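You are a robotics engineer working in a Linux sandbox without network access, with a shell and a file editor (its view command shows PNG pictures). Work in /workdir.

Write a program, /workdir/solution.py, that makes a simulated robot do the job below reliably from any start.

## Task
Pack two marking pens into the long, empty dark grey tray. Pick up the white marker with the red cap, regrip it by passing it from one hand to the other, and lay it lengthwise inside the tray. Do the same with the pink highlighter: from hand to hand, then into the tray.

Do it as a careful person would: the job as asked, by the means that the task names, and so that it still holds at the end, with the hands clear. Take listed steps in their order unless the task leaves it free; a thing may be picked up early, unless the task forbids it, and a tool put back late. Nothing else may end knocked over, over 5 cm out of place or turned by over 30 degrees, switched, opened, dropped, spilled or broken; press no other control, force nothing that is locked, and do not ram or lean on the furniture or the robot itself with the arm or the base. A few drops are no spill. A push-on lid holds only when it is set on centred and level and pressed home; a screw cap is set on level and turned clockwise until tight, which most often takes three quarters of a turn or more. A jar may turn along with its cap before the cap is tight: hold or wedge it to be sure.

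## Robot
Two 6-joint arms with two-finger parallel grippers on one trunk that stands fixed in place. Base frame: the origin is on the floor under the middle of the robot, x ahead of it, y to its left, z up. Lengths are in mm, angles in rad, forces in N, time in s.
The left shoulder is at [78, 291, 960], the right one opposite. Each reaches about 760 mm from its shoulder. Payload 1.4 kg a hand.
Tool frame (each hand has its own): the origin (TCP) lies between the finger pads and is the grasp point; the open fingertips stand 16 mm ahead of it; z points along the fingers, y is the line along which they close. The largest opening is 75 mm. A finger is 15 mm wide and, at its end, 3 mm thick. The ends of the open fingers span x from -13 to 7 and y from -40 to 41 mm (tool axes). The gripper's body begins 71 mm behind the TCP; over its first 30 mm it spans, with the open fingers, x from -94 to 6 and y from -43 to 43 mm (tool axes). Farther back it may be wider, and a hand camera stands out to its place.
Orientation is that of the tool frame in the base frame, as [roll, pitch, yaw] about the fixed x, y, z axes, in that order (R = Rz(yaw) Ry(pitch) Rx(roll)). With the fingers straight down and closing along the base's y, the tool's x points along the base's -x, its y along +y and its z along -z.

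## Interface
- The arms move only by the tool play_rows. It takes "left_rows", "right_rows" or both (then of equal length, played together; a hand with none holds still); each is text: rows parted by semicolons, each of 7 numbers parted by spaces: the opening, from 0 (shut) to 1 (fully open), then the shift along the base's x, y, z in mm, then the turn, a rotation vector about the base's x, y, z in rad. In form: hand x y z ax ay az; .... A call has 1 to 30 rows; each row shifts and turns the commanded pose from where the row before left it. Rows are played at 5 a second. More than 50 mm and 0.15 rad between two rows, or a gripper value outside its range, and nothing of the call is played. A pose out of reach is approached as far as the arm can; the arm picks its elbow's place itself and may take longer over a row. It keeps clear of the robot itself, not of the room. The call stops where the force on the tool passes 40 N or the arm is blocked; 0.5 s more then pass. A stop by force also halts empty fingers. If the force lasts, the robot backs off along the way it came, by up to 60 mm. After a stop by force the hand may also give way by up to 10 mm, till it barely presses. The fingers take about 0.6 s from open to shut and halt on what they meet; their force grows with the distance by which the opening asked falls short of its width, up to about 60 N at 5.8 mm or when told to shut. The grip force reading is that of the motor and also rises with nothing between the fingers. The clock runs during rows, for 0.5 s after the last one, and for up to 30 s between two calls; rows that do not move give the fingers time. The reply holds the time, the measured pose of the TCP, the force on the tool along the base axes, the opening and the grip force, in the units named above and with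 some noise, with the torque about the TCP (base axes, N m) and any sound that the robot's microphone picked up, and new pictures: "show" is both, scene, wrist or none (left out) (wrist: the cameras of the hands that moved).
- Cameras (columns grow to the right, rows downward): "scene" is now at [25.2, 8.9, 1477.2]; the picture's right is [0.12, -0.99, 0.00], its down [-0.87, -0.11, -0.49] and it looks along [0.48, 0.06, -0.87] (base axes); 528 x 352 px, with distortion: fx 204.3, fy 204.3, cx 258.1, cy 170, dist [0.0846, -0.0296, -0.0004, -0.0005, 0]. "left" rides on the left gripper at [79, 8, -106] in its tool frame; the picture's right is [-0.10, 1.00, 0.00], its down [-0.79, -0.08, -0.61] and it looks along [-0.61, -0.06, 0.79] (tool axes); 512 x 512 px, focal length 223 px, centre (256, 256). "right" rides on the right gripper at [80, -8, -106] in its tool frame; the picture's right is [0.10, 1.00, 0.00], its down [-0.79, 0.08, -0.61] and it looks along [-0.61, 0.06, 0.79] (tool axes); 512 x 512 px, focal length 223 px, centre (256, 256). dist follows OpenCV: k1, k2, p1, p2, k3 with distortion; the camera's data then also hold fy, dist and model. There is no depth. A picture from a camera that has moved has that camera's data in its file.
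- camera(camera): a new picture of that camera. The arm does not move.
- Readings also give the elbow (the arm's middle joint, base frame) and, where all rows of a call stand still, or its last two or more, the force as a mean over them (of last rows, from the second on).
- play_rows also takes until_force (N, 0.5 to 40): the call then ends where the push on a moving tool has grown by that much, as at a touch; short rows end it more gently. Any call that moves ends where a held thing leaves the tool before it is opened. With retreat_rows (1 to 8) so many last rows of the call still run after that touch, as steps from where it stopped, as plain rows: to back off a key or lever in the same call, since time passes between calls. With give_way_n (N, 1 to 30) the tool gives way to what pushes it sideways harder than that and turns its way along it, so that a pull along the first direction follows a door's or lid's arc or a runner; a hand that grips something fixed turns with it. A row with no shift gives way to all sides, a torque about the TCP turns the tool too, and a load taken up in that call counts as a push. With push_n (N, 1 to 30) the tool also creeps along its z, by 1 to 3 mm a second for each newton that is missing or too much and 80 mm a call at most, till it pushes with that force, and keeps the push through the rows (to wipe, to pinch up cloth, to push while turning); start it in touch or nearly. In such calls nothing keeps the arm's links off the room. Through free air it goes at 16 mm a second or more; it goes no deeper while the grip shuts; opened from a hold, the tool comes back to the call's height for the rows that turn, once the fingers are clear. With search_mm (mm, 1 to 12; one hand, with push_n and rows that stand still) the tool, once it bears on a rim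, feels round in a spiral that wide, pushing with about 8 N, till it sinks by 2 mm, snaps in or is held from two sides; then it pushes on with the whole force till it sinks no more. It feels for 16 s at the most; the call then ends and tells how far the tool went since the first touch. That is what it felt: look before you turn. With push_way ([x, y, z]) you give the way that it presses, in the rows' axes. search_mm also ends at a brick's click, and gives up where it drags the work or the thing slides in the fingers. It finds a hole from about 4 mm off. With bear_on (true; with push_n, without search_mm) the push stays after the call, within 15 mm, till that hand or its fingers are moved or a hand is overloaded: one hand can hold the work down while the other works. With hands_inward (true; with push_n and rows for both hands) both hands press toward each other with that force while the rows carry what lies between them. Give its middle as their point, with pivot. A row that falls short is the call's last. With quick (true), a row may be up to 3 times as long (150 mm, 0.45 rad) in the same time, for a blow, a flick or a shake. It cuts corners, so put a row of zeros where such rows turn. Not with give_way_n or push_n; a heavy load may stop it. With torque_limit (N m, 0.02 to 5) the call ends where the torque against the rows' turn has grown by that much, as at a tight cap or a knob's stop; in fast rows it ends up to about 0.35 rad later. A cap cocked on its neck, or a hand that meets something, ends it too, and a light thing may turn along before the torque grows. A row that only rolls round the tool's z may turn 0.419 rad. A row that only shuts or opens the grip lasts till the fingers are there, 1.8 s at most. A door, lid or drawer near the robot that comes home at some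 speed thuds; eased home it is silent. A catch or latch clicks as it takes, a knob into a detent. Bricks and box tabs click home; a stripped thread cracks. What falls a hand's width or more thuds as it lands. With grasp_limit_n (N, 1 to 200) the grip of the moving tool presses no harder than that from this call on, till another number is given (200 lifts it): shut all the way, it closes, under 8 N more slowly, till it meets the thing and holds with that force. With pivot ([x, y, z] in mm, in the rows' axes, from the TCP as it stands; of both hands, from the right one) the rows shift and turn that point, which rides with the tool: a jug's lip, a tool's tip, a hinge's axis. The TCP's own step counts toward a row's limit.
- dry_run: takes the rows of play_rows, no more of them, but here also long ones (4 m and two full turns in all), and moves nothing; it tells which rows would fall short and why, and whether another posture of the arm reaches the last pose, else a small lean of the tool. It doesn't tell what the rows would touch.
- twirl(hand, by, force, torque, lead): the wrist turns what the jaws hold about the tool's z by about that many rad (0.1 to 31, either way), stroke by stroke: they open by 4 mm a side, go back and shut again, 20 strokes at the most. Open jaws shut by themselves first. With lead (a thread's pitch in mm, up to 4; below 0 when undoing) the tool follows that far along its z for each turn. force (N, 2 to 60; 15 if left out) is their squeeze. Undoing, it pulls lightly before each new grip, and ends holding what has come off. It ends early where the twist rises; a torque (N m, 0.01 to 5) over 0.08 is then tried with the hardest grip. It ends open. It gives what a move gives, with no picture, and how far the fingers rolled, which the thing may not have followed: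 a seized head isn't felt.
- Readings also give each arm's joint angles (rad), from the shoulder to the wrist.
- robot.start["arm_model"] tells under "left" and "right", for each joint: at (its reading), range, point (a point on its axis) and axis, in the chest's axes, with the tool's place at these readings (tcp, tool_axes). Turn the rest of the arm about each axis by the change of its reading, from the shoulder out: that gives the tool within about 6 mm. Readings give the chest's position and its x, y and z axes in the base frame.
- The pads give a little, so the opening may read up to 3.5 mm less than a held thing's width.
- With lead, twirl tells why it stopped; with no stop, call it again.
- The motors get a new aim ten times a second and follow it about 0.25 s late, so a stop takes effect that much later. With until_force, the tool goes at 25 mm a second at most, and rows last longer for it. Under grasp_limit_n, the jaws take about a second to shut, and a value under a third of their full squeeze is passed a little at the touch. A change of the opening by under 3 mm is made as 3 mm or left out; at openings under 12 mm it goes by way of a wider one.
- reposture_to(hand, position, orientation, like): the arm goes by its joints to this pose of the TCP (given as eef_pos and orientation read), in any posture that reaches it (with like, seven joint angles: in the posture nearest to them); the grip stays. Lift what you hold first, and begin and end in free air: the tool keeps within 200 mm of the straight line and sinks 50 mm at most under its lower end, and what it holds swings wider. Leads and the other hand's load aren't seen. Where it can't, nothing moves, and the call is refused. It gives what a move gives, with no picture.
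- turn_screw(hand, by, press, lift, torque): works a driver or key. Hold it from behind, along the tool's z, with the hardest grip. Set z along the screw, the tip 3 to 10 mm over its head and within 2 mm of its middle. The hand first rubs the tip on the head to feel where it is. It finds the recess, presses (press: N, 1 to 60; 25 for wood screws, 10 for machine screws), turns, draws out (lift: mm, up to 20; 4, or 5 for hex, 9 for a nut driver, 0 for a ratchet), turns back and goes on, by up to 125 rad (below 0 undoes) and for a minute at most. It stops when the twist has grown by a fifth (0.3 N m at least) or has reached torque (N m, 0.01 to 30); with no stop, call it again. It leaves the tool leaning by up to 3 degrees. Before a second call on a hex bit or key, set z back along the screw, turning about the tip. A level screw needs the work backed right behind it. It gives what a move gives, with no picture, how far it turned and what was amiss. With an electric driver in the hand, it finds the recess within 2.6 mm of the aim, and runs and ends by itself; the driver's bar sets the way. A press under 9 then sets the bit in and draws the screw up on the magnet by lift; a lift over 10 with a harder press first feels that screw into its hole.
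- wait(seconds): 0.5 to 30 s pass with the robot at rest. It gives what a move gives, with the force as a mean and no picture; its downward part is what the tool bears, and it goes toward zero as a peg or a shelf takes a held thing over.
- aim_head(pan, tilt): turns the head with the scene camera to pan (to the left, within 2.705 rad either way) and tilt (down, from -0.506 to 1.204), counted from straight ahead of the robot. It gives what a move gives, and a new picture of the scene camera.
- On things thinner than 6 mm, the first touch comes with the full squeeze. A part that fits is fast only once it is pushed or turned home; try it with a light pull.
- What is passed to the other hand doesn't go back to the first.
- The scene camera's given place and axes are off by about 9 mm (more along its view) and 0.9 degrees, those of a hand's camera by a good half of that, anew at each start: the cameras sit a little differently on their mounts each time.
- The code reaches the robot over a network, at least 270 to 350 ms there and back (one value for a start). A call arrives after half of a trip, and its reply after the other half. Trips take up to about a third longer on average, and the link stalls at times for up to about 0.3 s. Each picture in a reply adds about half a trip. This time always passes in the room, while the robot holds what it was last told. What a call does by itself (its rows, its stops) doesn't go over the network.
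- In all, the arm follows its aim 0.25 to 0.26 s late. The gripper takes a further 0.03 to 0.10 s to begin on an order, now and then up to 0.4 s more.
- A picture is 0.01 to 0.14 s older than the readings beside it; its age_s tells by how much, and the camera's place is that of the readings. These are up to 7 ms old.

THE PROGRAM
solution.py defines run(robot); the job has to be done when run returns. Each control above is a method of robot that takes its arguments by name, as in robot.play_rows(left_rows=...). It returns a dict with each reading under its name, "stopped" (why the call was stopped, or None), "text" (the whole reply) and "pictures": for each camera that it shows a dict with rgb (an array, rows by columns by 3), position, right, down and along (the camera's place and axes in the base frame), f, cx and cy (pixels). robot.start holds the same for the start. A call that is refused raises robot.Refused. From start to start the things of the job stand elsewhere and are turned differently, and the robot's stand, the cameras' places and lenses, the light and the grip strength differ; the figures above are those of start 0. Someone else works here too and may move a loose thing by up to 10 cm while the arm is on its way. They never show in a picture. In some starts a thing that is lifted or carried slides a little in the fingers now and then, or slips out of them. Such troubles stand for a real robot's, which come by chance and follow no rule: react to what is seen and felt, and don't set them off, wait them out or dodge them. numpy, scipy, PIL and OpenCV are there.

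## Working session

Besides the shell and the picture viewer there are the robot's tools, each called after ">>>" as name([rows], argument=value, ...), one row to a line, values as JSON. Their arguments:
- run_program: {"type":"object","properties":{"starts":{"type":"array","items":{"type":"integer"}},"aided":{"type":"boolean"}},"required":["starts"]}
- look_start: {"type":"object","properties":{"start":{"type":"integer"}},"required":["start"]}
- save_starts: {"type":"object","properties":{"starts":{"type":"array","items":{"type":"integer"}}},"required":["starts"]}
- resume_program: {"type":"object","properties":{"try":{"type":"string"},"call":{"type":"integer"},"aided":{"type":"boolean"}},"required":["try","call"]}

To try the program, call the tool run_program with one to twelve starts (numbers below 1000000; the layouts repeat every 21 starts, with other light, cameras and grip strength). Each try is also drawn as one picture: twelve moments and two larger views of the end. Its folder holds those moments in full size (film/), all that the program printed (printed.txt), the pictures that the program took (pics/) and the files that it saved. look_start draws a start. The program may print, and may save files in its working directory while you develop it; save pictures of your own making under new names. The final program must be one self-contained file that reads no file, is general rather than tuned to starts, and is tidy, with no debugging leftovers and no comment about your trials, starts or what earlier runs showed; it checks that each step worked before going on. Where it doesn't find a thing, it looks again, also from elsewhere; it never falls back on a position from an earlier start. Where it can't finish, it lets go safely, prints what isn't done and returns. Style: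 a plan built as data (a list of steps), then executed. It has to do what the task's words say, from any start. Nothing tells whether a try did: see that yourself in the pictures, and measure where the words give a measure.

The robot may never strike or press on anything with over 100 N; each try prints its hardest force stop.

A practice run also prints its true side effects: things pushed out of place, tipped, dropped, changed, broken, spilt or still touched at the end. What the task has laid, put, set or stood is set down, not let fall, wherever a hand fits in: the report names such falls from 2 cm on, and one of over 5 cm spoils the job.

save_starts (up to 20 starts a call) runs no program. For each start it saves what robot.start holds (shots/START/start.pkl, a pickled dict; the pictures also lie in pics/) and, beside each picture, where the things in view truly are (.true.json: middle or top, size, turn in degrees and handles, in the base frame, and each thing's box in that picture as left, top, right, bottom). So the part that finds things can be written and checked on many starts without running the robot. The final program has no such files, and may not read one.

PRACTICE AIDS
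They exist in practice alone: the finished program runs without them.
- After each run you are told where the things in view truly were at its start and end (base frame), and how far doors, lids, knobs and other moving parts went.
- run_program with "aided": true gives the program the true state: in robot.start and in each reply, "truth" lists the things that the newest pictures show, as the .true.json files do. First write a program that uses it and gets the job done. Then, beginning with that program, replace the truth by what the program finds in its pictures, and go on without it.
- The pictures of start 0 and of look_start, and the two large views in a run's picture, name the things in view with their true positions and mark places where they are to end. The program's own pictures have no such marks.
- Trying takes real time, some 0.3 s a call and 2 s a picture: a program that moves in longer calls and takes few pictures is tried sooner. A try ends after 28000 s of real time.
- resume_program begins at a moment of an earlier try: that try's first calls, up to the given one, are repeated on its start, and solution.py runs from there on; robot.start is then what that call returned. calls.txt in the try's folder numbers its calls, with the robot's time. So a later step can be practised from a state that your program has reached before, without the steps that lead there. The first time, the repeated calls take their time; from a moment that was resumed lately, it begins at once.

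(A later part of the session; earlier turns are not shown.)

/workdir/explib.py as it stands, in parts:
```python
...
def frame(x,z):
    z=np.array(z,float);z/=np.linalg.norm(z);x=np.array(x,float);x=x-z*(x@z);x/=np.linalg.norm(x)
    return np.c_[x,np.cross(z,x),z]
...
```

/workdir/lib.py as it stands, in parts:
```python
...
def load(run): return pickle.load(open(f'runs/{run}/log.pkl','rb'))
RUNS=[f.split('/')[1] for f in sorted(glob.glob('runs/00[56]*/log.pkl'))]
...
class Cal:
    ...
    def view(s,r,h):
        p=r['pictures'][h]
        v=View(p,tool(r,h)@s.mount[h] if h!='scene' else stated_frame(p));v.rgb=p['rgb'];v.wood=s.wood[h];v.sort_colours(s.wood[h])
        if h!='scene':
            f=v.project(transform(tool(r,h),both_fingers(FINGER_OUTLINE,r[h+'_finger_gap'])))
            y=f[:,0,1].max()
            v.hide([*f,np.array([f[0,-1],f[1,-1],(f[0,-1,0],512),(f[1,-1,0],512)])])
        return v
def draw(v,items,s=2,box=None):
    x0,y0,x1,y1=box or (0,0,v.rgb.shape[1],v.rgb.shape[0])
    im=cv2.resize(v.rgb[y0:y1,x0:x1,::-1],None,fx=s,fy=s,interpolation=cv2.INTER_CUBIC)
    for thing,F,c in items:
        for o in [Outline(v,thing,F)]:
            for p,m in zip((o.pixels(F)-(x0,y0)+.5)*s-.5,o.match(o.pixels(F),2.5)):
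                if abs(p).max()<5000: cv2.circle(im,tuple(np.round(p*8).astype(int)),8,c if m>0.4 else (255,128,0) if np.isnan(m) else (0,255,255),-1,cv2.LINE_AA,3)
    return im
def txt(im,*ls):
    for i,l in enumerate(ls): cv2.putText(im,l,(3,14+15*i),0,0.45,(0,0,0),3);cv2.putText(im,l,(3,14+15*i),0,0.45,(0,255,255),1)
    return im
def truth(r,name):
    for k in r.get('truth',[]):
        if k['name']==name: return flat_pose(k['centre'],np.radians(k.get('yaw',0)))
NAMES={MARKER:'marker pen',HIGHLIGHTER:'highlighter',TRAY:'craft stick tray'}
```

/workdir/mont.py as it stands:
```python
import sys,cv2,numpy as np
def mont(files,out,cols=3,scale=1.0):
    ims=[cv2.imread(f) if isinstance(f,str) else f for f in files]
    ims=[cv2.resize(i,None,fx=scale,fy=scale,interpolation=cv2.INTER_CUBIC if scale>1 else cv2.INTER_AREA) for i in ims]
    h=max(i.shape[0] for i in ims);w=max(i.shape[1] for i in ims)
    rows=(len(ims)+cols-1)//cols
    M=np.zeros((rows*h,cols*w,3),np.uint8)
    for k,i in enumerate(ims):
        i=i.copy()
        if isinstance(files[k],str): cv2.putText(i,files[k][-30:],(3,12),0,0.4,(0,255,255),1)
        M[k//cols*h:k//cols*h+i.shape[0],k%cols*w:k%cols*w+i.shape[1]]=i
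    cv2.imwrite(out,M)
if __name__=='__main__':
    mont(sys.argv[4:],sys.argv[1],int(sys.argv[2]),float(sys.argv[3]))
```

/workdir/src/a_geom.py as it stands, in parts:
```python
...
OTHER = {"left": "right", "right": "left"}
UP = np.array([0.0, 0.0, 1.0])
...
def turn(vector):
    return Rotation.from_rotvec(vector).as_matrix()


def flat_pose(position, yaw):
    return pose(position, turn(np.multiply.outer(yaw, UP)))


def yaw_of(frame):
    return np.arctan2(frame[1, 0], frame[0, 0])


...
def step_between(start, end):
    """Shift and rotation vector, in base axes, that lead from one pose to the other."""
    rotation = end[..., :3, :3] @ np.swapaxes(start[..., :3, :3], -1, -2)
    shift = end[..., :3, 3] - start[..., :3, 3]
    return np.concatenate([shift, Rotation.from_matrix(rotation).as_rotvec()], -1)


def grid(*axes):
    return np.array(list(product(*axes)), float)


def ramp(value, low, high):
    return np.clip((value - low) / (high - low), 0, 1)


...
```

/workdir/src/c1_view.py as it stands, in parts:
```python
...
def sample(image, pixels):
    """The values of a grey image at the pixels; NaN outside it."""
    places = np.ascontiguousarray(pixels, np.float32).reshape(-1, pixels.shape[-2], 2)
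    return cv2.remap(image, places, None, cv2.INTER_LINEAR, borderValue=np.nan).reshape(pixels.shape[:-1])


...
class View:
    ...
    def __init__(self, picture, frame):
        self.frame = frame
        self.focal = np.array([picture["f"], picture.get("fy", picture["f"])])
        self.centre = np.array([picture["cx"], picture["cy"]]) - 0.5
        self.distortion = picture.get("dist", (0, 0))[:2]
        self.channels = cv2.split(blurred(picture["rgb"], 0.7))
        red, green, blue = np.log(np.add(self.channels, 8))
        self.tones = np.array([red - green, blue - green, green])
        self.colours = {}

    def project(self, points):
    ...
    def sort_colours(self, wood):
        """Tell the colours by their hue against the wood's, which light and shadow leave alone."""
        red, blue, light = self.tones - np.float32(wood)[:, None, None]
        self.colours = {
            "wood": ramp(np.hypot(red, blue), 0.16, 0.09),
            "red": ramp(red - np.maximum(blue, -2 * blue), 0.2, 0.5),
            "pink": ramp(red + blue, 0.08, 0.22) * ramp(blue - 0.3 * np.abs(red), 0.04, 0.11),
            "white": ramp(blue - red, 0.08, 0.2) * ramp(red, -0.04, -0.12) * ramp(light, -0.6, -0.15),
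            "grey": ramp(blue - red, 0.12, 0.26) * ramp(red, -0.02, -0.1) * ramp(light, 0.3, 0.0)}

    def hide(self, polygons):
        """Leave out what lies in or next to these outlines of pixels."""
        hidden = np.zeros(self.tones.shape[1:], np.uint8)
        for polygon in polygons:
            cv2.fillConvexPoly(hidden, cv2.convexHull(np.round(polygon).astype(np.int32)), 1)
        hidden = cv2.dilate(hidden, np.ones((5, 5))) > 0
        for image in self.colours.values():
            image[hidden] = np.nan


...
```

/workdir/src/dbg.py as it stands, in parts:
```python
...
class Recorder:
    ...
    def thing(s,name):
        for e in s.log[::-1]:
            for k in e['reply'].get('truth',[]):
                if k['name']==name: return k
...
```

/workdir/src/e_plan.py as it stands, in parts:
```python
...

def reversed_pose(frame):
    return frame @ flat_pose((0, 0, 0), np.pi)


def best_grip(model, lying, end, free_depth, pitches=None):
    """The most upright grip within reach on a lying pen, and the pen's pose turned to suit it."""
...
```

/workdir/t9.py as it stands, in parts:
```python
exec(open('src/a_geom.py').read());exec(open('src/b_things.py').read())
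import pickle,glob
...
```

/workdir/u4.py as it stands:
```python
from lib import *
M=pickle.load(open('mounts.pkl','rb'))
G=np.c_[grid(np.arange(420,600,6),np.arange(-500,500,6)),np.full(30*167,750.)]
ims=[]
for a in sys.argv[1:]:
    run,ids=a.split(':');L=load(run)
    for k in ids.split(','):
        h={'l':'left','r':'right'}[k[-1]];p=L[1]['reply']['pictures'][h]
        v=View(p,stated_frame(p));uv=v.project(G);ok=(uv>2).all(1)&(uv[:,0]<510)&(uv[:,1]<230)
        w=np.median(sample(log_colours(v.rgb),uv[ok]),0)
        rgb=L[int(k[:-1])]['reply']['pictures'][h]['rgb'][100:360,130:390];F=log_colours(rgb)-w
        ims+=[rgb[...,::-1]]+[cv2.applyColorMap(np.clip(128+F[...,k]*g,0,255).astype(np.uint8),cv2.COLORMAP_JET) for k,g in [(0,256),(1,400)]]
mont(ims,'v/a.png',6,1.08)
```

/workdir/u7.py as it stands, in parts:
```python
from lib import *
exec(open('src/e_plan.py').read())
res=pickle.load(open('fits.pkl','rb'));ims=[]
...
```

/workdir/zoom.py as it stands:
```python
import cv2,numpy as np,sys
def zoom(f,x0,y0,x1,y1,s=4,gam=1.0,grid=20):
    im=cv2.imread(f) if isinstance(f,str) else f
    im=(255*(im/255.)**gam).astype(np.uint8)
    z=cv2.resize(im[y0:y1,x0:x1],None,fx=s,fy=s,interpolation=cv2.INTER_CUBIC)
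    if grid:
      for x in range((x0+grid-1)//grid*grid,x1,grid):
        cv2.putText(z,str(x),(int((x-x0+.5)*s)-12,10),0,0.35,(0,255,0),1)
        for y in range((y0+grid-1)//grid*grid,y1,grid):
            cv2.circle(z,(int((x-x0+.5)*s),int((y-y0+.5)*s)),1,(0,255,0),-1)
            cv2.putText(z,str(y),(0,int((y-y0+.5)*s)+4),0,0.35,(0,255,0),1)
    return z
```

View /workdir/v/a.png

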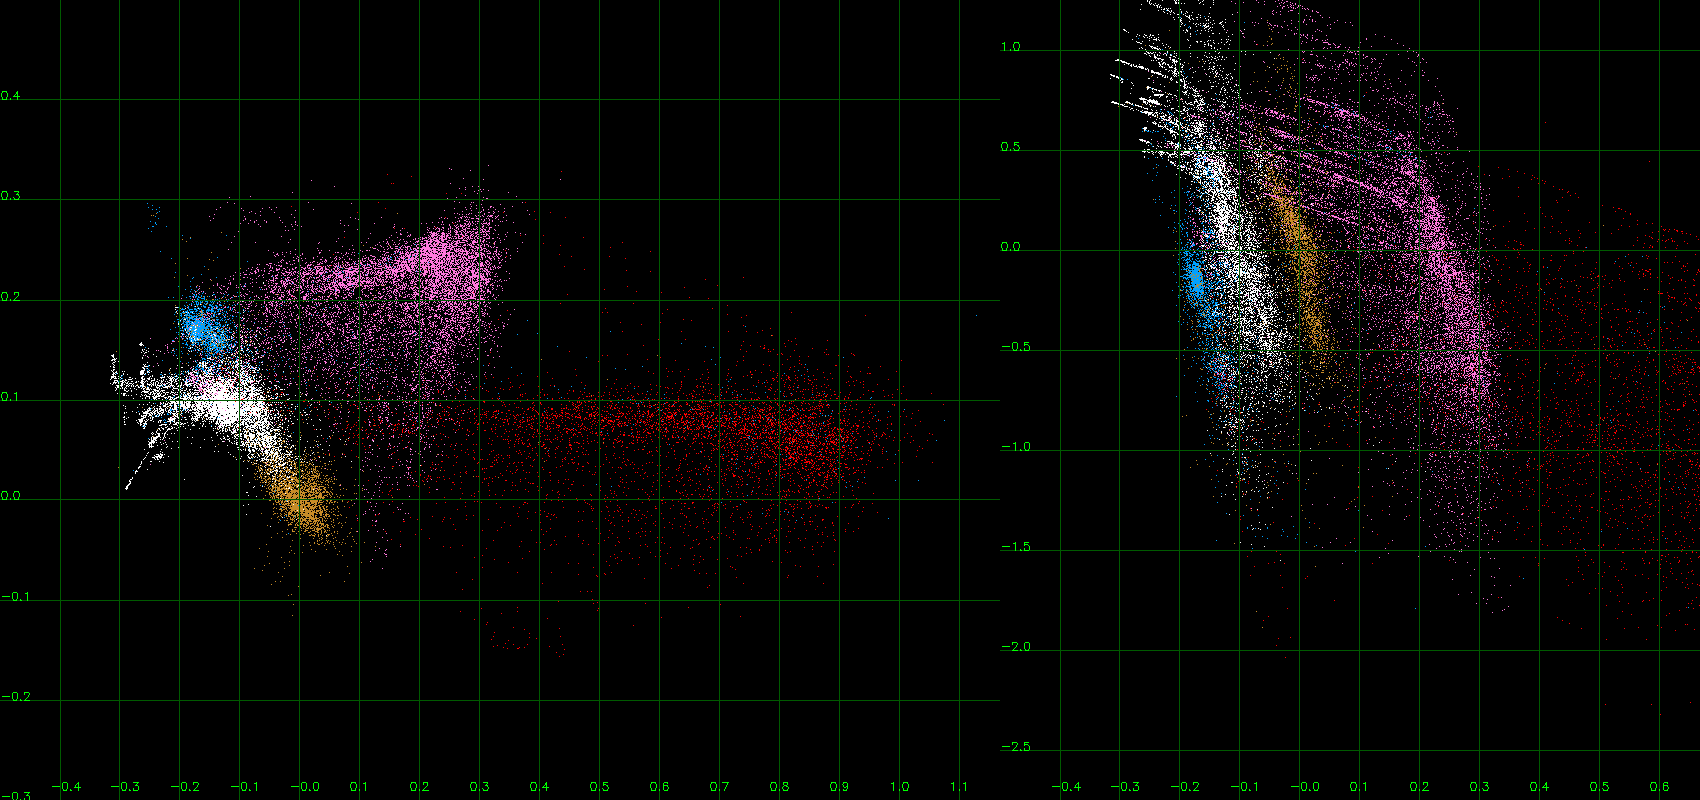

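```bash
cd /workdir && python3 - <<'EOF'
s=open('src/c1_view.py').read()
a=s.index('            "wood": ramp');b=s.index('    def hide')
s=s[:a]+'''            "wood": ramp(np.hypot(red, blue), 0.13, 0.07),
            "red": ramp(red - np.maximum(blue, -2 * blue), 0.2, 0.45),
            "pink": ramp(red + blue, 0.04, 0.16) * ramp(blue - 0.25 * np.maximum(red, 0), 0.04, 0.11),
            "white": plain * ramp(blue - red, 0.07, 0.16) * ramp(blue - 0.1 * light, 0.18, 0.13),
            "grey": plain * ramp(blue - red, 0.13, 0.27) * ramp(light, 0.5, 0.25)}

'''+s[b:]
s=s.replace('''        self.colours = {
''','''        plain = ramp(red + blue, 0.12, 0.05) * ramp(blue + 0.1 * np.maximum(light, 0), 0.0, 0.04)
        self.colours = {
''')
open('src/c1_view.py','w').write(s)
EOF
cat > src/c3_find.py <<'EOF'


def likely_places(view, thing, centre, extent, count=3):
    """Level poses round the centre where the colours suit the thing best, with their scores."""
    cell = thing.half_width ** 0.5
    xs, ys = (np.arange(-half, half, cell) for half in extent)
    places = centre + grid(xs, ys, (0,)).reshape(len(xs), len(ys), 3)
    pixels = view.project(places)
    top = {name: np.nan_to_num(sample(image, pixels) - 0.3) for name, image in view.colours.items()}
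    bare = top["wood"] if thing is TRAY else np.maximum(top["wood"], top["grey"] - 0.2)
    radius = int((np.hypot(thing.half_length, thing.half_width) + 25) / cell)
    offsets = np.mgrid[-radius:radius + 1, -radius:radius + 1] * cell
    yaws, scores = np.radians(np.arange(0, 180 if thing is TRAY else 360, 7.5)), []

    def mean_over(image, mask):
        return cv2.filter2D(image, -1, np.float32(mask / mask.sum()), borderType=cv2.BORDER_CONSTANT)

    for yaw in yaws:
        along, across = np.tensordot(turn(-yaw * UP)[:2, :2], offsets, 1)
        beyond = np.maximum(np.abs(along) - thing.half_length, np.abs(across) - thing.half_width)
        contrasts, weights = [], []
        for colour, start, end in thing.bands:
            level = np.abs(np.clip(along, -thing.half_length, thing.half_length) - (start + end) / 2)
            band = level <= (end - start) / 2 + 0.01
            contrasts.append(mean_over(top[colour], band & (beyond < -2))
                             - mean_over(top[colour], band & (beyond > 4) & (beyond < 16)))
            weights.append(min(end - start, 45))
        alone = mean_over(bare, (beyond > 8) & (beyond < 25)) + 0.3
        scores.append(np.average(contrasts, 0, weights) * alone)
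    best, best_yaw, found = np.max(scores, 0), yaws[np.argmax(scores, 0)], []
    for _ in range(count):
        peak = np.unravel_index(best.argmax(), best.shape)
        found.append((float(best[peak]), flat_pose(places[peak], best_yaw[peak])))
        best[np.linalg.norm(places - places[peak], axis=-1) < 0.7 * thing.half_length] = -1
    return found
EOF
cat > u9.py <<'EOF'
from lib import *
for run in RUNS:
    L=load(run);C=Cal(L)
    for i,e in enumerate(L):
        r=e['reply']
        if 'scene' in r.get('pictures',{}):
            v=C.view(r,'scene');o=f"{run[4:]:8} {e['tag']:7}";t=time.time()
            for th in NAMES:
                T=truth(r,NAMES[th]);f=likely_places(v,th,np.array([545,0,759.]),(215,700));s,F=f[0]
                d=step_between(T,F) if T is not None else np.full(6,np.nan)
                o+=' | %.2f %.2f %4.0f %4.0f %4.0f'%(s,f[1][0],d[0],d[1],np.degrees(d[5]))
            print(o,'%.1f'%(time.time()-t))
EOF
python3 u9.py
```

```text
start0   start   | 0.74 0.35   -6    6    4 | 0.25 0.23   87 -501  160 | 0.89 0.38   -4    4 -179 2.3
start0   survey  | 0.73 0.37   -3    6    4 | 0.72 0.38   -8    3    3 | 0.89 0.38   -4    4 -179 2.2
start0   check   | 0.48 0.30   -1   -1   -1 | 0.72 0.38   -8    3    3 | 0.64 0.32   -2    3 -179 2.3
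start0   check   | 0.30 0.30   -5    2   -2 | 0.24 0.23  133 -290 -146 | 0.37 0.28   -6    4 -179 2.2
start2   start   | 0.77 0.35   16   -0   -4 | 0.60 0.43   16   13  176 | 0.94 0.36   19    9    0 2.3
start2   survey  | 0.78 0.37   16    3   -4 | 0.85 0.45   16    7   -3 | 0.95 0.37   19    9    0 2.3
start2   check   | 0.52 0.30   19    6   -2 | 0.85 0.45   19    7   -3 | 0.66 0.32   22    9    0 2.4
start2   check   | 0.53 0.34   17    6   -2 | 0.30 0.23    8  -48  -96 | 0.37 0.24   21    6    0 2.3
start1   start   | 0.81 0.39   10    6   -1 | 0.70 0.53   13    4   -3 | 0.94 0.39   14    8    3 2.2
start1   survey  | 0.73 0.34    7    9   -1 | 0.90 0.49   10    7   -3 | 0.93 0.40    7    8    3 2.2
start1   check   | 0.60 0.30   15    4   -1 | 0.91 0.49   10    7   -3 | 0.70 0.29   12    5    1 2.2
start1   check   | 0.60 0.30   16    4   -1 | 0.92 0.48   10    3   -1 | 0.70 0.30   12    5    0 2.2
start10  start   | 0.76 0.38    3    0   -4 | 0.69 0.37   -5   -0    1 | 0.60 0.38    1   -3   -2 2.2
start10  survey  | 0.75 0.37   -0    0    3 | 0.48 0.30  -11   -3    1 | 0.95 0.36    1    4   -2 2.1
start10  check   | 0.45 0.31    0    3   -2 | 0.50 0.30   -8   -0    1 | 0.65 0.36    2    5   -2 2.1
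start10  check   | 0.36 0.29    0    3   -2 | 0.30 0.27   13   -8  179 | 0.35 0.30  193 -490   21 2.1
start12  start   | 0.72 0.32    9    9   -2 | 0.25 0.23  -69  -14   -4 | 0.93 0.40    9    8   -2 2.1
start12  survey  | 0.80 0.36    9   12   -2 | 0.89 0.52    9    9   -4 | 0.95 0.39    9   15   -2 2.1
start15  start   | 0.75 0.36   20   -3    1 | 0.45 0.31   11    2   -3 | 0.94 0.39   18    1    0 2.4
start15  survey  | 0.66 0.35   20   -3    1 | 0.82 0.44   11   -1   -3 | 0.95 0.39   18    1    0 2.3
start15  check   | 0.53 0.35   18   -1    0 | 0.82 0.44   11   -1   -3 | 0.66 0.25   16    3    2 2.4
start15  check   | 0.44 0.35   18   -1    0 | 0.32 0.24   27    7  178 | 0.38 0.29   16    3    2 2.2
start17  start   | 0.77 0.36  -15   13    0 | 0.24 0.22   82 -360  -14 | 0.90 0.31  -17   12 -179 2.2
start17  survey  | 0.79 0.37  -18    7    0 | 0.67 0.32  -22    6    1 | 0.97 0.36  -17    5 -179 2.1
start17  check   | 0.47 0.31  -18    4    4 | 0.67 0.32  -22    6    1 | 0.68 0.30  -17    8 -179 2.2
start17  check   | 0.45 0.31  -14    4   -5 | 0.35 0.26  -24    7   -5 | 0.38 0.29  -21   11  180 2.1
start3   start   | 0.70 0.37   11  -17    1 | 0.37 0.29   25    1   19 | 0.89 0.31   14  -14   -1 2.2
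start3   survey  | 0.83 0.38   16  -17    1 | 0.85 0.47   19   -2   -3 | 0.89 0.37   21   -6   -1 2.2
start3   check   | 0.53 0.33   22  -11    1 | 0.85 0.47   19   -2   -3 | 0.67 0.29   23  -12    0 2.2
start3   check   | 0.58 0.32   20  -10    1 | 0.32 0.29   62  -12   -5 | 0.40 0.26   17   -8    0 2.2
start4   start   | 0.80 0.38   17   -8   -2 | 0.31 0.27   10   -1    4 | 0.63 0.38   20   -1  178 2.3
start4   survey  | 0.79 0.39   14   -2   -2 | 0.88 0.50   16    2    4 | 0.93 0.38   13   -1  178 2.1
start4   check   | 0.56 0.31   16   -1   -3 | 0.88 0.51   16    2    4 | 0.68 0.35   14    1  179 2.2
start4   check   | 0.40 0.31   16   -1   -3 | 0.25 0.24   35  -53   75 | 0.38 0.33   12    1  180 2.2
start5   start   | 0.61 0.30   35  -11   -3 | 0.30 0.19  120   76  162 | 0.91 0.40   26   -1   -3 2.2
start5   survey  | 0.65 0.32   35  -11   -3 | 0.79 0.40   27    4    5 | 0.91 0.39   26   -1   -3 2.2
start5   check   | 0.57 0.30   27   -2   -2 | 0.79 0.40   27    4    5 | 0.67 0.33   25    4   -2 2.2
start5   check   | 0.50 0.30   27   -0   -2 | 0.35 0.31   27   -6   -2 | 0.42 0.27   26    2   -2 2.2
start6   start   | 0.78 0.38   12   -7    2 | 0.47 0.32   14   -5    2 | 0.71 0.30   17   -8 -176 2.2
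start6   survey  | 0.83 0.43   12   -7    2 | 0.88 0.45   11    0    2 | 0.91 0.39   17   -1  177 2.2
start6   check   | 0.37 0.32   23    0   -4 | 0.89 0.46   11    0    2 | 0.71 0.34    7    2 -176 2.2
start6   check   | 0.41 0.32   23    3   -4 | 0.39 0.28   14   -3   -3 | 0.43 0.26    7    1 -174 2.2
start7   start   | 0.68 0.36   -1  -26   -4 | 0.30 0.27   58  109   85 | 0.89 0.35   -5  -26  177 2.3
start7   survey  | 0.73 0.39   14  -29   -4 | 0.83 0.42    6  -24    2 | 0.94 0.39    9  -18 -176 2.2
start7   check   | 0.59 0.39   13  -25    5 | 0.84 0.43    6  -24    2 | 0.67 0.29   12  -19 -177 2.4
start7   check   | 0.41 0.39   13  -25    5 | 0.32 0.29    8  -29   13 | 0.38 0.30   13  -19 -176 2.2
start8   start   | 0.78 0.36    7   19    0 | 0.60 0.41   -3   17   -3 | 0.83 0.37    0   18 -178 2.2
start8   survey  | 0.77 0.35    4   19    0 | 0.90 0.49   -3   17    4 | 0.97 0.39    0   18 -178 2.2
start8   check   | 0.56 0.32    2   16   -1 | 0.91 0.49   -3   17    4 | 0.72 0.32   -4   17 -178 2.2
start8   check   | 0.57 0.32    3   17    0 | 0.40 0.27   -1   18    7 | 0.43 0.30   -3   19 -177 2.3
start9   start   | 0.81 0.39   -5  -14    4 | 0.27 0.22  nan  nan  nan | 0.73 0.45  -10  -14    6 2.4
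start9   survey  | 0.78 0.40    4  -20    4 | 0.81 0.50   -9  -17   -2 | 0.96 0.38   -3  -14   -2 2.3
start9   check   | 0.59 0.35    0  -15    0 | 0.81 0.50   -9  -17   -2 | 0.64 0.35   -1  -13   -2 2.2
```

```bash
cd /workdir && python3 - <<'EOF'
s=open('src/c3_find.py').read()
s=s.replace('''    bare = top["wood"] if thing is TRAY else np.maximum(top["wood"], top["grey"] - 0.2)
''','''    bare = np.maximum(top["wood"], top["grey"])
    if thing is TRAY:
        bare = top["wood"]
        top["grey"] = np.max([top["grey"], *(top[name] / 2 for name in ("red", "pink", "white"))], 0)
''')
s+='''

def find_lying(view, thing, near):
    """The best sighting of a thing that lies within a hand's breadth or so of a place."""
    places = likely_places(view, thing, near, (190, 190), 2)
    guesses = [frame for score, frame in places if score >= 0.75 * places[0][0]] or [places[0][1]]
    if thing is not TRAY:
        guesses += [reversed_pose(frame) for frame in guesses]
    spread = (8, 6, 7, 0.04 * (thing is TRAY), 0.05, 0.08)
    return max((fit(view, thing, guess, spread) for guess in guesses), key=lambda s: s.quality * s.seen ** 0.5)
'''
open('src/c3_find.py','w').write(s)
s=open('src/e_plan.py').read()
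rp='''def reversed_pose(frame):
    return frame @ flat_pose((0, 0, 0), np.pi)


'''
s=s.replace(rp,'');open('src/e_plan.py','w').write(s)
s=open('src/a_geom.py').read()
s=s.replace('def yaw_of(',rp+'def yaw_of(');open('src/a_geom.py','w').write(s)
EOF
cat > u10.py <<'EOF'
from lib import *
ims=[]
for run in RUNS:
    L=load(run);C=Cal(L);n=0
    for i,e in enumerate(L):
        r=e['reply'];tag=e['tag']
        if truth(r,NAMES[TRAY]) is not None: T=truth(r,NAMES[TRAY])
        if tag=='touch': t=OTHER[list(r['pictures'])[0]];o=f'{run[4:]:8}{t[0]}'
        if tag in('put100','put40','puttouch','putup'):
            v=C.view(r,t);t0=time.time();s=find_lying(v,TRAY,T[:3,3]+(30,30,0));d=step_between(T,s.frame if s.frame[:3,0]@T[:3,0]>0 else reversed_pose(s.frame))
            o+=' | %3.0f %3.0f %3.0f  %2.0f %2.0f %2.0f q%.2f s%.2f'%(*d[:3],*np.degrees(d[3:]),s.quality,s.seen)
            if tag==sys.argv[1]: ims.append(txt(draw(v,[(TRAY,s.frame,(0,255,0))],1,(90,0,420,380)),run[4:],'%.2f'%s.quality))
            if tag=='putup': print(o,'%.1f'%(time.time()-t0))
mont(ims[:15],'v/a.png',5,1)
EOF
python3 u10.py put40
```

```text
start0  l |   2   3 -10  -0  5  1 q0.63 s1.00 |   4   3  -8  -0  4  1 q0.55 s0.83 |   6   4  -5  -1  4  0 q0.58 s0.67 |   1  -1 -10   0  5  0 q0.67 s1.00 0.1
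start0  r |   5 -13 -10  -2  3  2 q0.64 s0.92 |   6 -10  -9  -1  2  3 q0.62 s0.83 |  10 -10  -8  -2  3  3 q0.70 s0.53 |   2 -10 -11  -2  3  3 q0.70 s0.99 0.1
start2  l |   3 -16   0  -2 -1 -1 q0.61 s0.71 | -36  21   3   0  3 88 q0.31 s0.88 | -32  15  -7  -0 -0 89 q0.30 s0.85 |   9 -23 -16   1 -4 -1 q0.75 s0.84 0.1
start2  r |  -1   3   2   1  1  1 q0.58 s0.82 |  -2   4   2   1  2  2 q0.52 s0.71 |  27 -31  -1   1 -8 87 q0.24 s0.89 |  -2   3   4   1  2  2 q0.66 s0.79 0.1
start1  l |  -3   4  -5   0  3  1 q0.66 s0.80 |   2   5  -6  -1  4  0 q0.57 s0.68 |   5   6  -4   1  3  0 q0.63 s0.53 |  -3   4  -5   0  4  0 q0.65 s0.76 0.1
start1  r |  11  26   8   4 -6  0 q0.79 s0.75 |   6  20   7   4 -5  0 q0.70 s0.60 |  -3  35  -6  -1  7 14 q0.39 s0.65 |   8  25  12   1 -4  1 q0.83 s0.78 0.1
start10 l |  -1  10  -8   1 -2 -1 q0.73 s0.89 |  -0   7  -8   1 -1 -1 q0.81 s0.65 |   5  13  -7   0  0 -1 q0.78 s0.54 |  -3   8  -5   3  4 -1 q0.69 s0.91 0.1
start10 r |   1   2  -4  -1  1 -1 q0.74 s0.77 |  -1   5  -4  -1  4  1 q0.71 s0.66 | 186  68  10  -1 -1 20 q0.44 s0.66 |   3   1  -1  -0  0 -1 q0.73 s0.75 0.1
start15 l |   9 -12   2  -2  1 -3 q0.49 s0.76 |  11  -9   2  -1 -0 -2 q0.43 s0.70 |  13  -8   2  -1 -0 -2 q0.39 s0.61 |   7 -14   5   2 -0 -1 q0.57 s0.73 0.1
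start15 r |   5   4   3   1 -1 -0 q0.44 s0.79 |   8   1   2   1 -1 -1 q0.48 s0.69 |  13   6  -9   2  1 -1 q0.42 s0.70 |   5   4   5   2 -1 -0 q0.52 s0.82 0.1
start17 l |   1  13  -4   3  1 -2 q0.39 s0.83 | -31  24  -2   1 -3 90 q0.34 s0.92 | -21  24  -7   4 -3 -49 q0.05 s0.84 |  -3 -14  -5   2  0 -2 q0.59 s0.76 0.1
start17 r |   3  11   3   2 -2  1 q0.62 s0.74 |  -1  12   4   3 -2  2 q0.60 s0.66 |  -1  11   3   1 -1  1 q0.63 s0.55 |   7  15  -1   5  2  2 q0.71 s0.85 0.1
start3  l |   5  10  -1   1  2 -1 q0.54 s0.81 |   9   9  -1   4  3 -1 q0.51 s0.66 |  11   9  -3   1  2 -1 q0.49 s0.59 |   5  11  -0   2  2  0 q0.45 s0.75 0.1
start3  r |  -3   3  -1  -1 -2  4 q0.58 s0.90 |  -1   2  -2   3  0  4 q0.58 s0.53 |   5  12 -10  -2 -1  4 q0.77 s0.48 |  -2   3  -1   1 -1  3 q0.67 s0.92 0.1
start4  l |   6   5   2  -1 -1 -2 q0.42 s0.78 |  34  15  -2  -6 -1 90 q0.22 s0.86 |  25   5 -11  -3 -1 89 q0.25 s0.83 | -32  25   6  -2 -2 89 q0.25 s0.94 0.1
start4  r |   2   8   0   2 -1  2 q0.77 s0.72 |   0   8   1   0  0  2 q0.69 s0.64 |   1   6   2   2  1  2 q0.62 s0.56 |   2   8   1   2  0  3 q0.76 s0.76 0.1
start5  l |  -1   5  -3  -1  3  1 q0.72 s0.77 | -26 -39  -1  -1 -1 -89 q0.31 s0.89 |   5   4  -4  -2  2  0 q0.64 s0.50 |  -1   5  -3  -0  2  1 q0.78 s0.77 0.1
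start5  r |   1   9   4   1 -1 -0 q0.65 s0.83 |   0   6   3  -0 -1 -0 q0.79 s0.56 |  19  18 -10   2 -0 -1 q0.50 s0.67 |   1  10   3  -0 -0 -1 q0.76 s0.91 0.1
start6  l |   5 -15  -2   2  0 -2 q0.72 s0.73 |  -3   1   4  -1 -4 -1 q0.30 s0.66 |   2 -19  -1  -2  0 -2 q0.46 s0.50 |   5 -15   1   0 -0 -2 q0.60 s0.72 0.2
start6  r |  -1   4  -0   2  1  2 q0.68 s0.91 |   0   4  -3   1 -2  2 q0.70 s0.56 |  -3  11  -3   2 -4  2 q0.69 s0.48 |   1   1  -1   2  0  2 q0.72 s0.88 0.1
start7  l |  -1  -1  -2   1  3  2 q0.44 s0.78 |  -0  -6  -4   2  4  2 q0.52 s0.66 |  15  21 -12   1 -4 -84 q0.23 s0.85 |  -0  -1  -4   2  4  2 q0.46 s0.79 0.1
start7  r |   5  13   1   1 -1  2 q0.64 s0.74 |   1  14   4   1 -2  3 q0.61 s0.65 |   1  15  -0  -1 -5  1 q0.65 s0.55 |   5  10   5  -0 -2  3 q0.69 s0.85 0.1
start8  l |  -2  -7   5  -4  0 -1 q0.47 s0.81 |  -2  -4   1  -0  3 -1 q0.83 s0.57 |   0   5   1  -4 -1 -1 q0.86 s0.52 |  -2  -6   1  -2 -1 -1 q0.74 s0.78 0.1
start8  r |  -1  -3  -8  -1  3  4 q0.84 s0.82 |   1  -1  -5  -1  3  4 q0.73 s0.69 |   2  -0  -5  -2  2  3 q0.72 s0.61 |  -1  -4  -8  -1  3  4 q0.84 s0.84 0.1
start9  l |   6  -1  -1   0  2  3 q0.56 s0.76 |   7  -0  -1   1  1  3 q0.45 s0.67 |   5   1  -3  -1  2  3 q0.50 s0.57 |   6   0   1   2  2  3 q0.52 s0.78 0.1
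```

View /workdir/v/a.png

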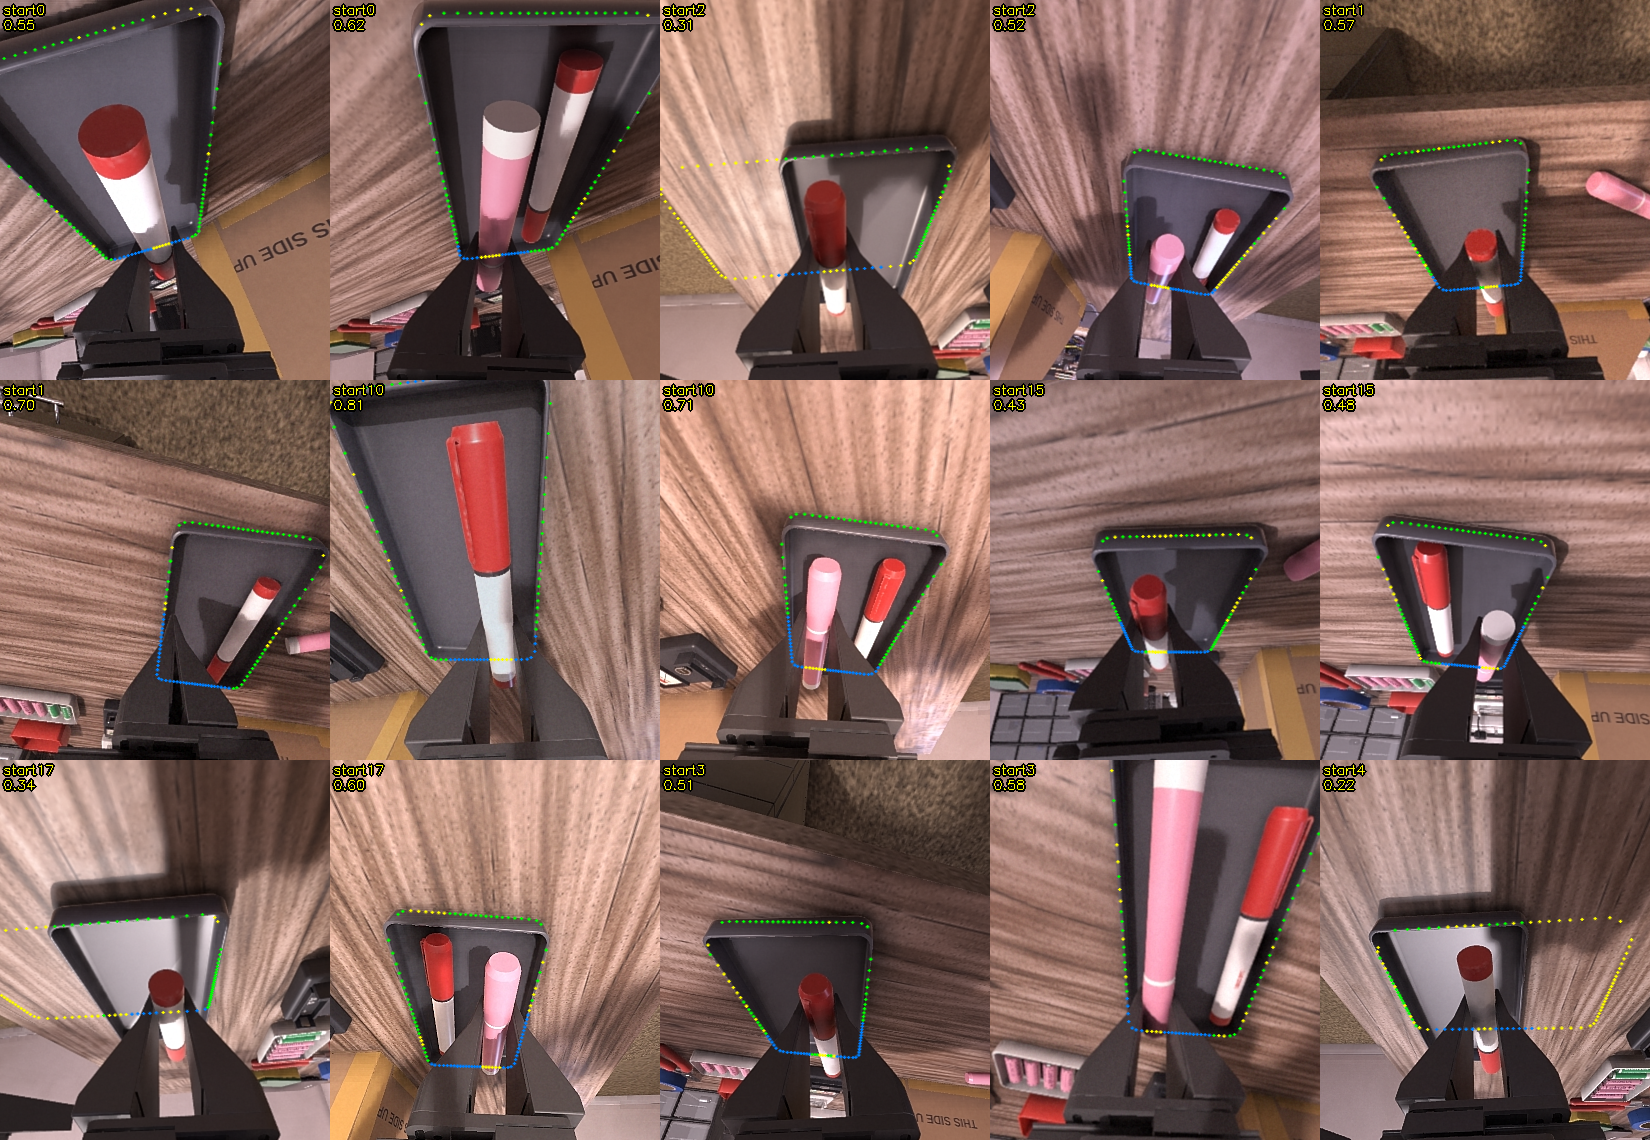

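```bash
cd /workdir && sed -i 's/\[100:360,130:390\]/[70:330,130:390]/; s/\[(0,256),(1,400)\]/[(0,500),(1,500)]/' u4.py && python3 u4.py 005_start2:15l 006_start17:16l 006_start4:16l 006_start15:16l,36r 006_start7:16l 006_start9:16l 006_start6:16l 006_start5:16l 006_start8:15l
```

```text
Traceback (most recent call last):
  File "/workdir/u4.py", line 10, in <module>
    w=np.median(sample(log_colours(v.rgb),uv[ok]),0)
                       ^^^^^^^^^^^
NameError: name 'log_colours' is not defined
```

View /workdir/v/a.png

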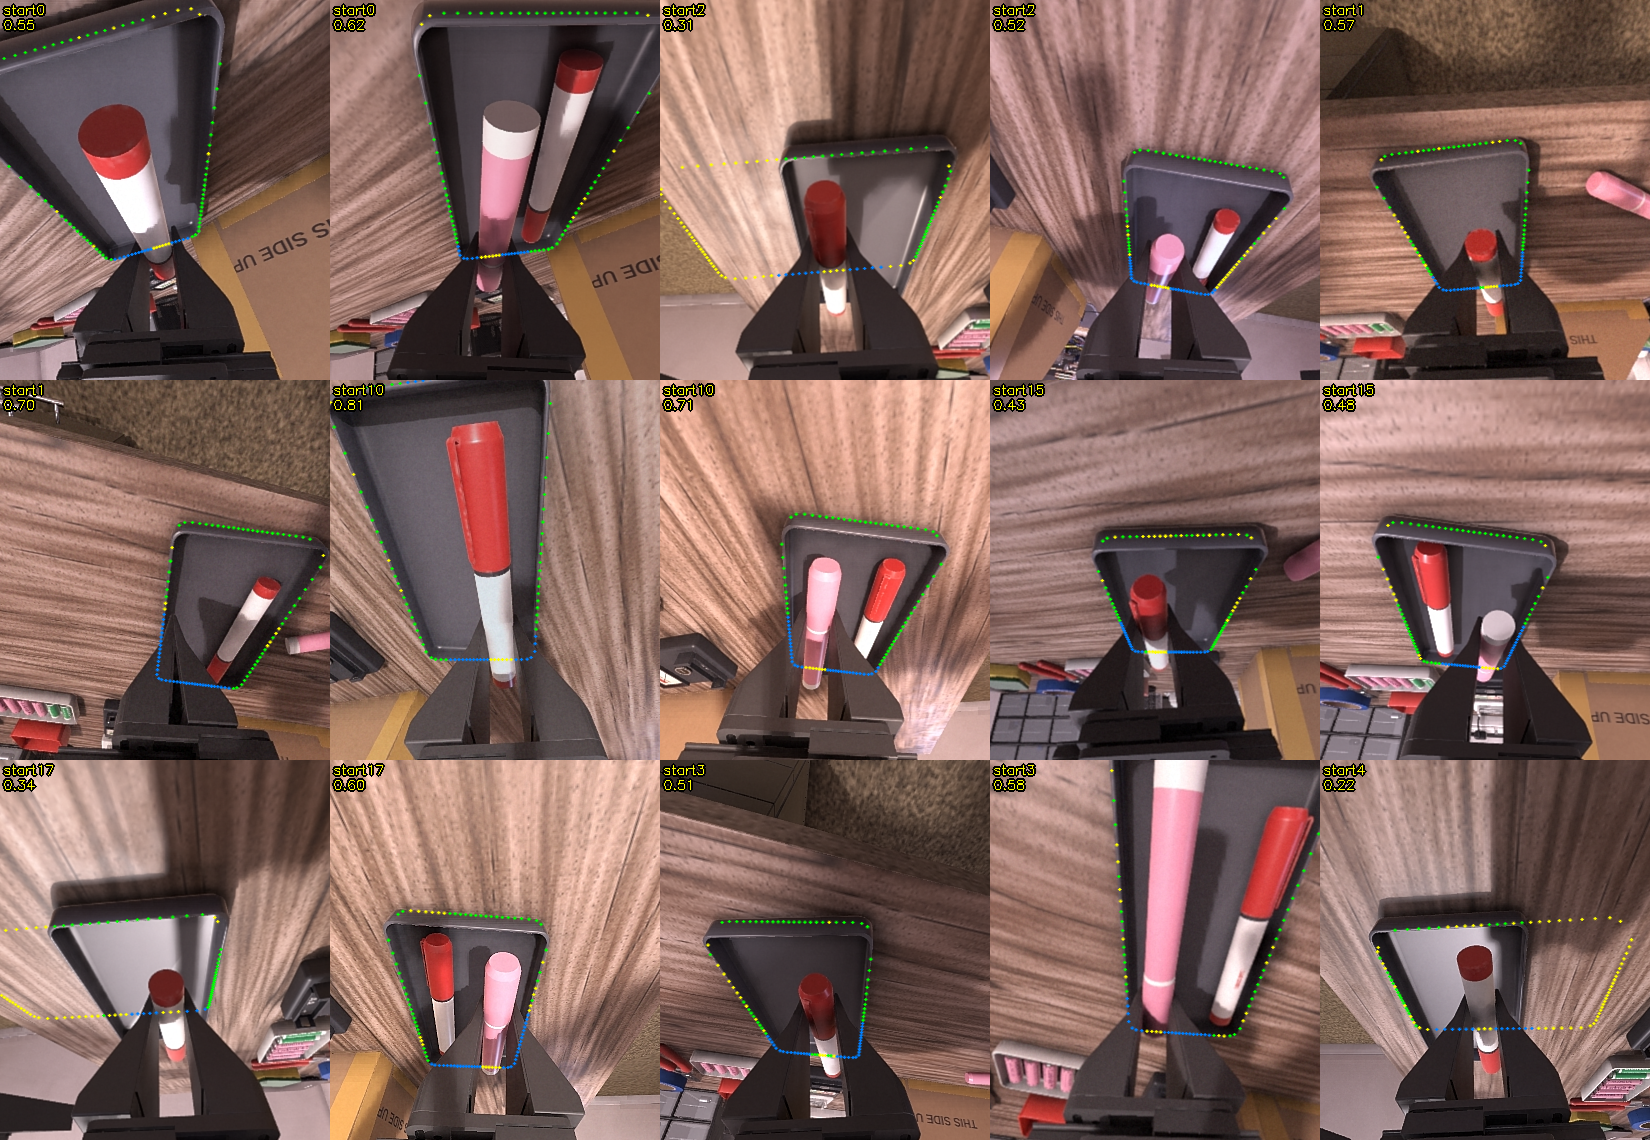

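```bash
cd /workdir && cat > u4.py <<'EOF'
from lib import *
ims=[]
for a in sys.argv[1:]:
    run,ids=a.split(':');L=load(run);C=Cal(L)
    for k in ids.split(','):
        h={'l':'left','r':'right'}[k[-1]];v=C.view(L[int(k[:-1])]['reply'],h);c=np.s_[90:310,130:390]
        a_,b_,l_=v.tones-np.float32(v.wood)[:,None,None]
        ims+=[(255*(v.rgb[c][...,::-1]/255)**.6).astype(np.uint8),cv2.applyColorMap(np.clip(40+(b_-a_)[c]*500,0,255).astype(np.uint8),cv2.COLORMAP_JET)]
mont(ims,'v/a.png',6,1.1)
EOF
python3 u4.py 005_start2:15l 006_start17:16l 006_start4:16l 006_start15:16l,36r 006_start7:16l 006_start9:16l 006_start6:16l 006_start5:16l 006_start8:15l 006_start3:16l 005_start0:15l
```

```text
(no output)
```

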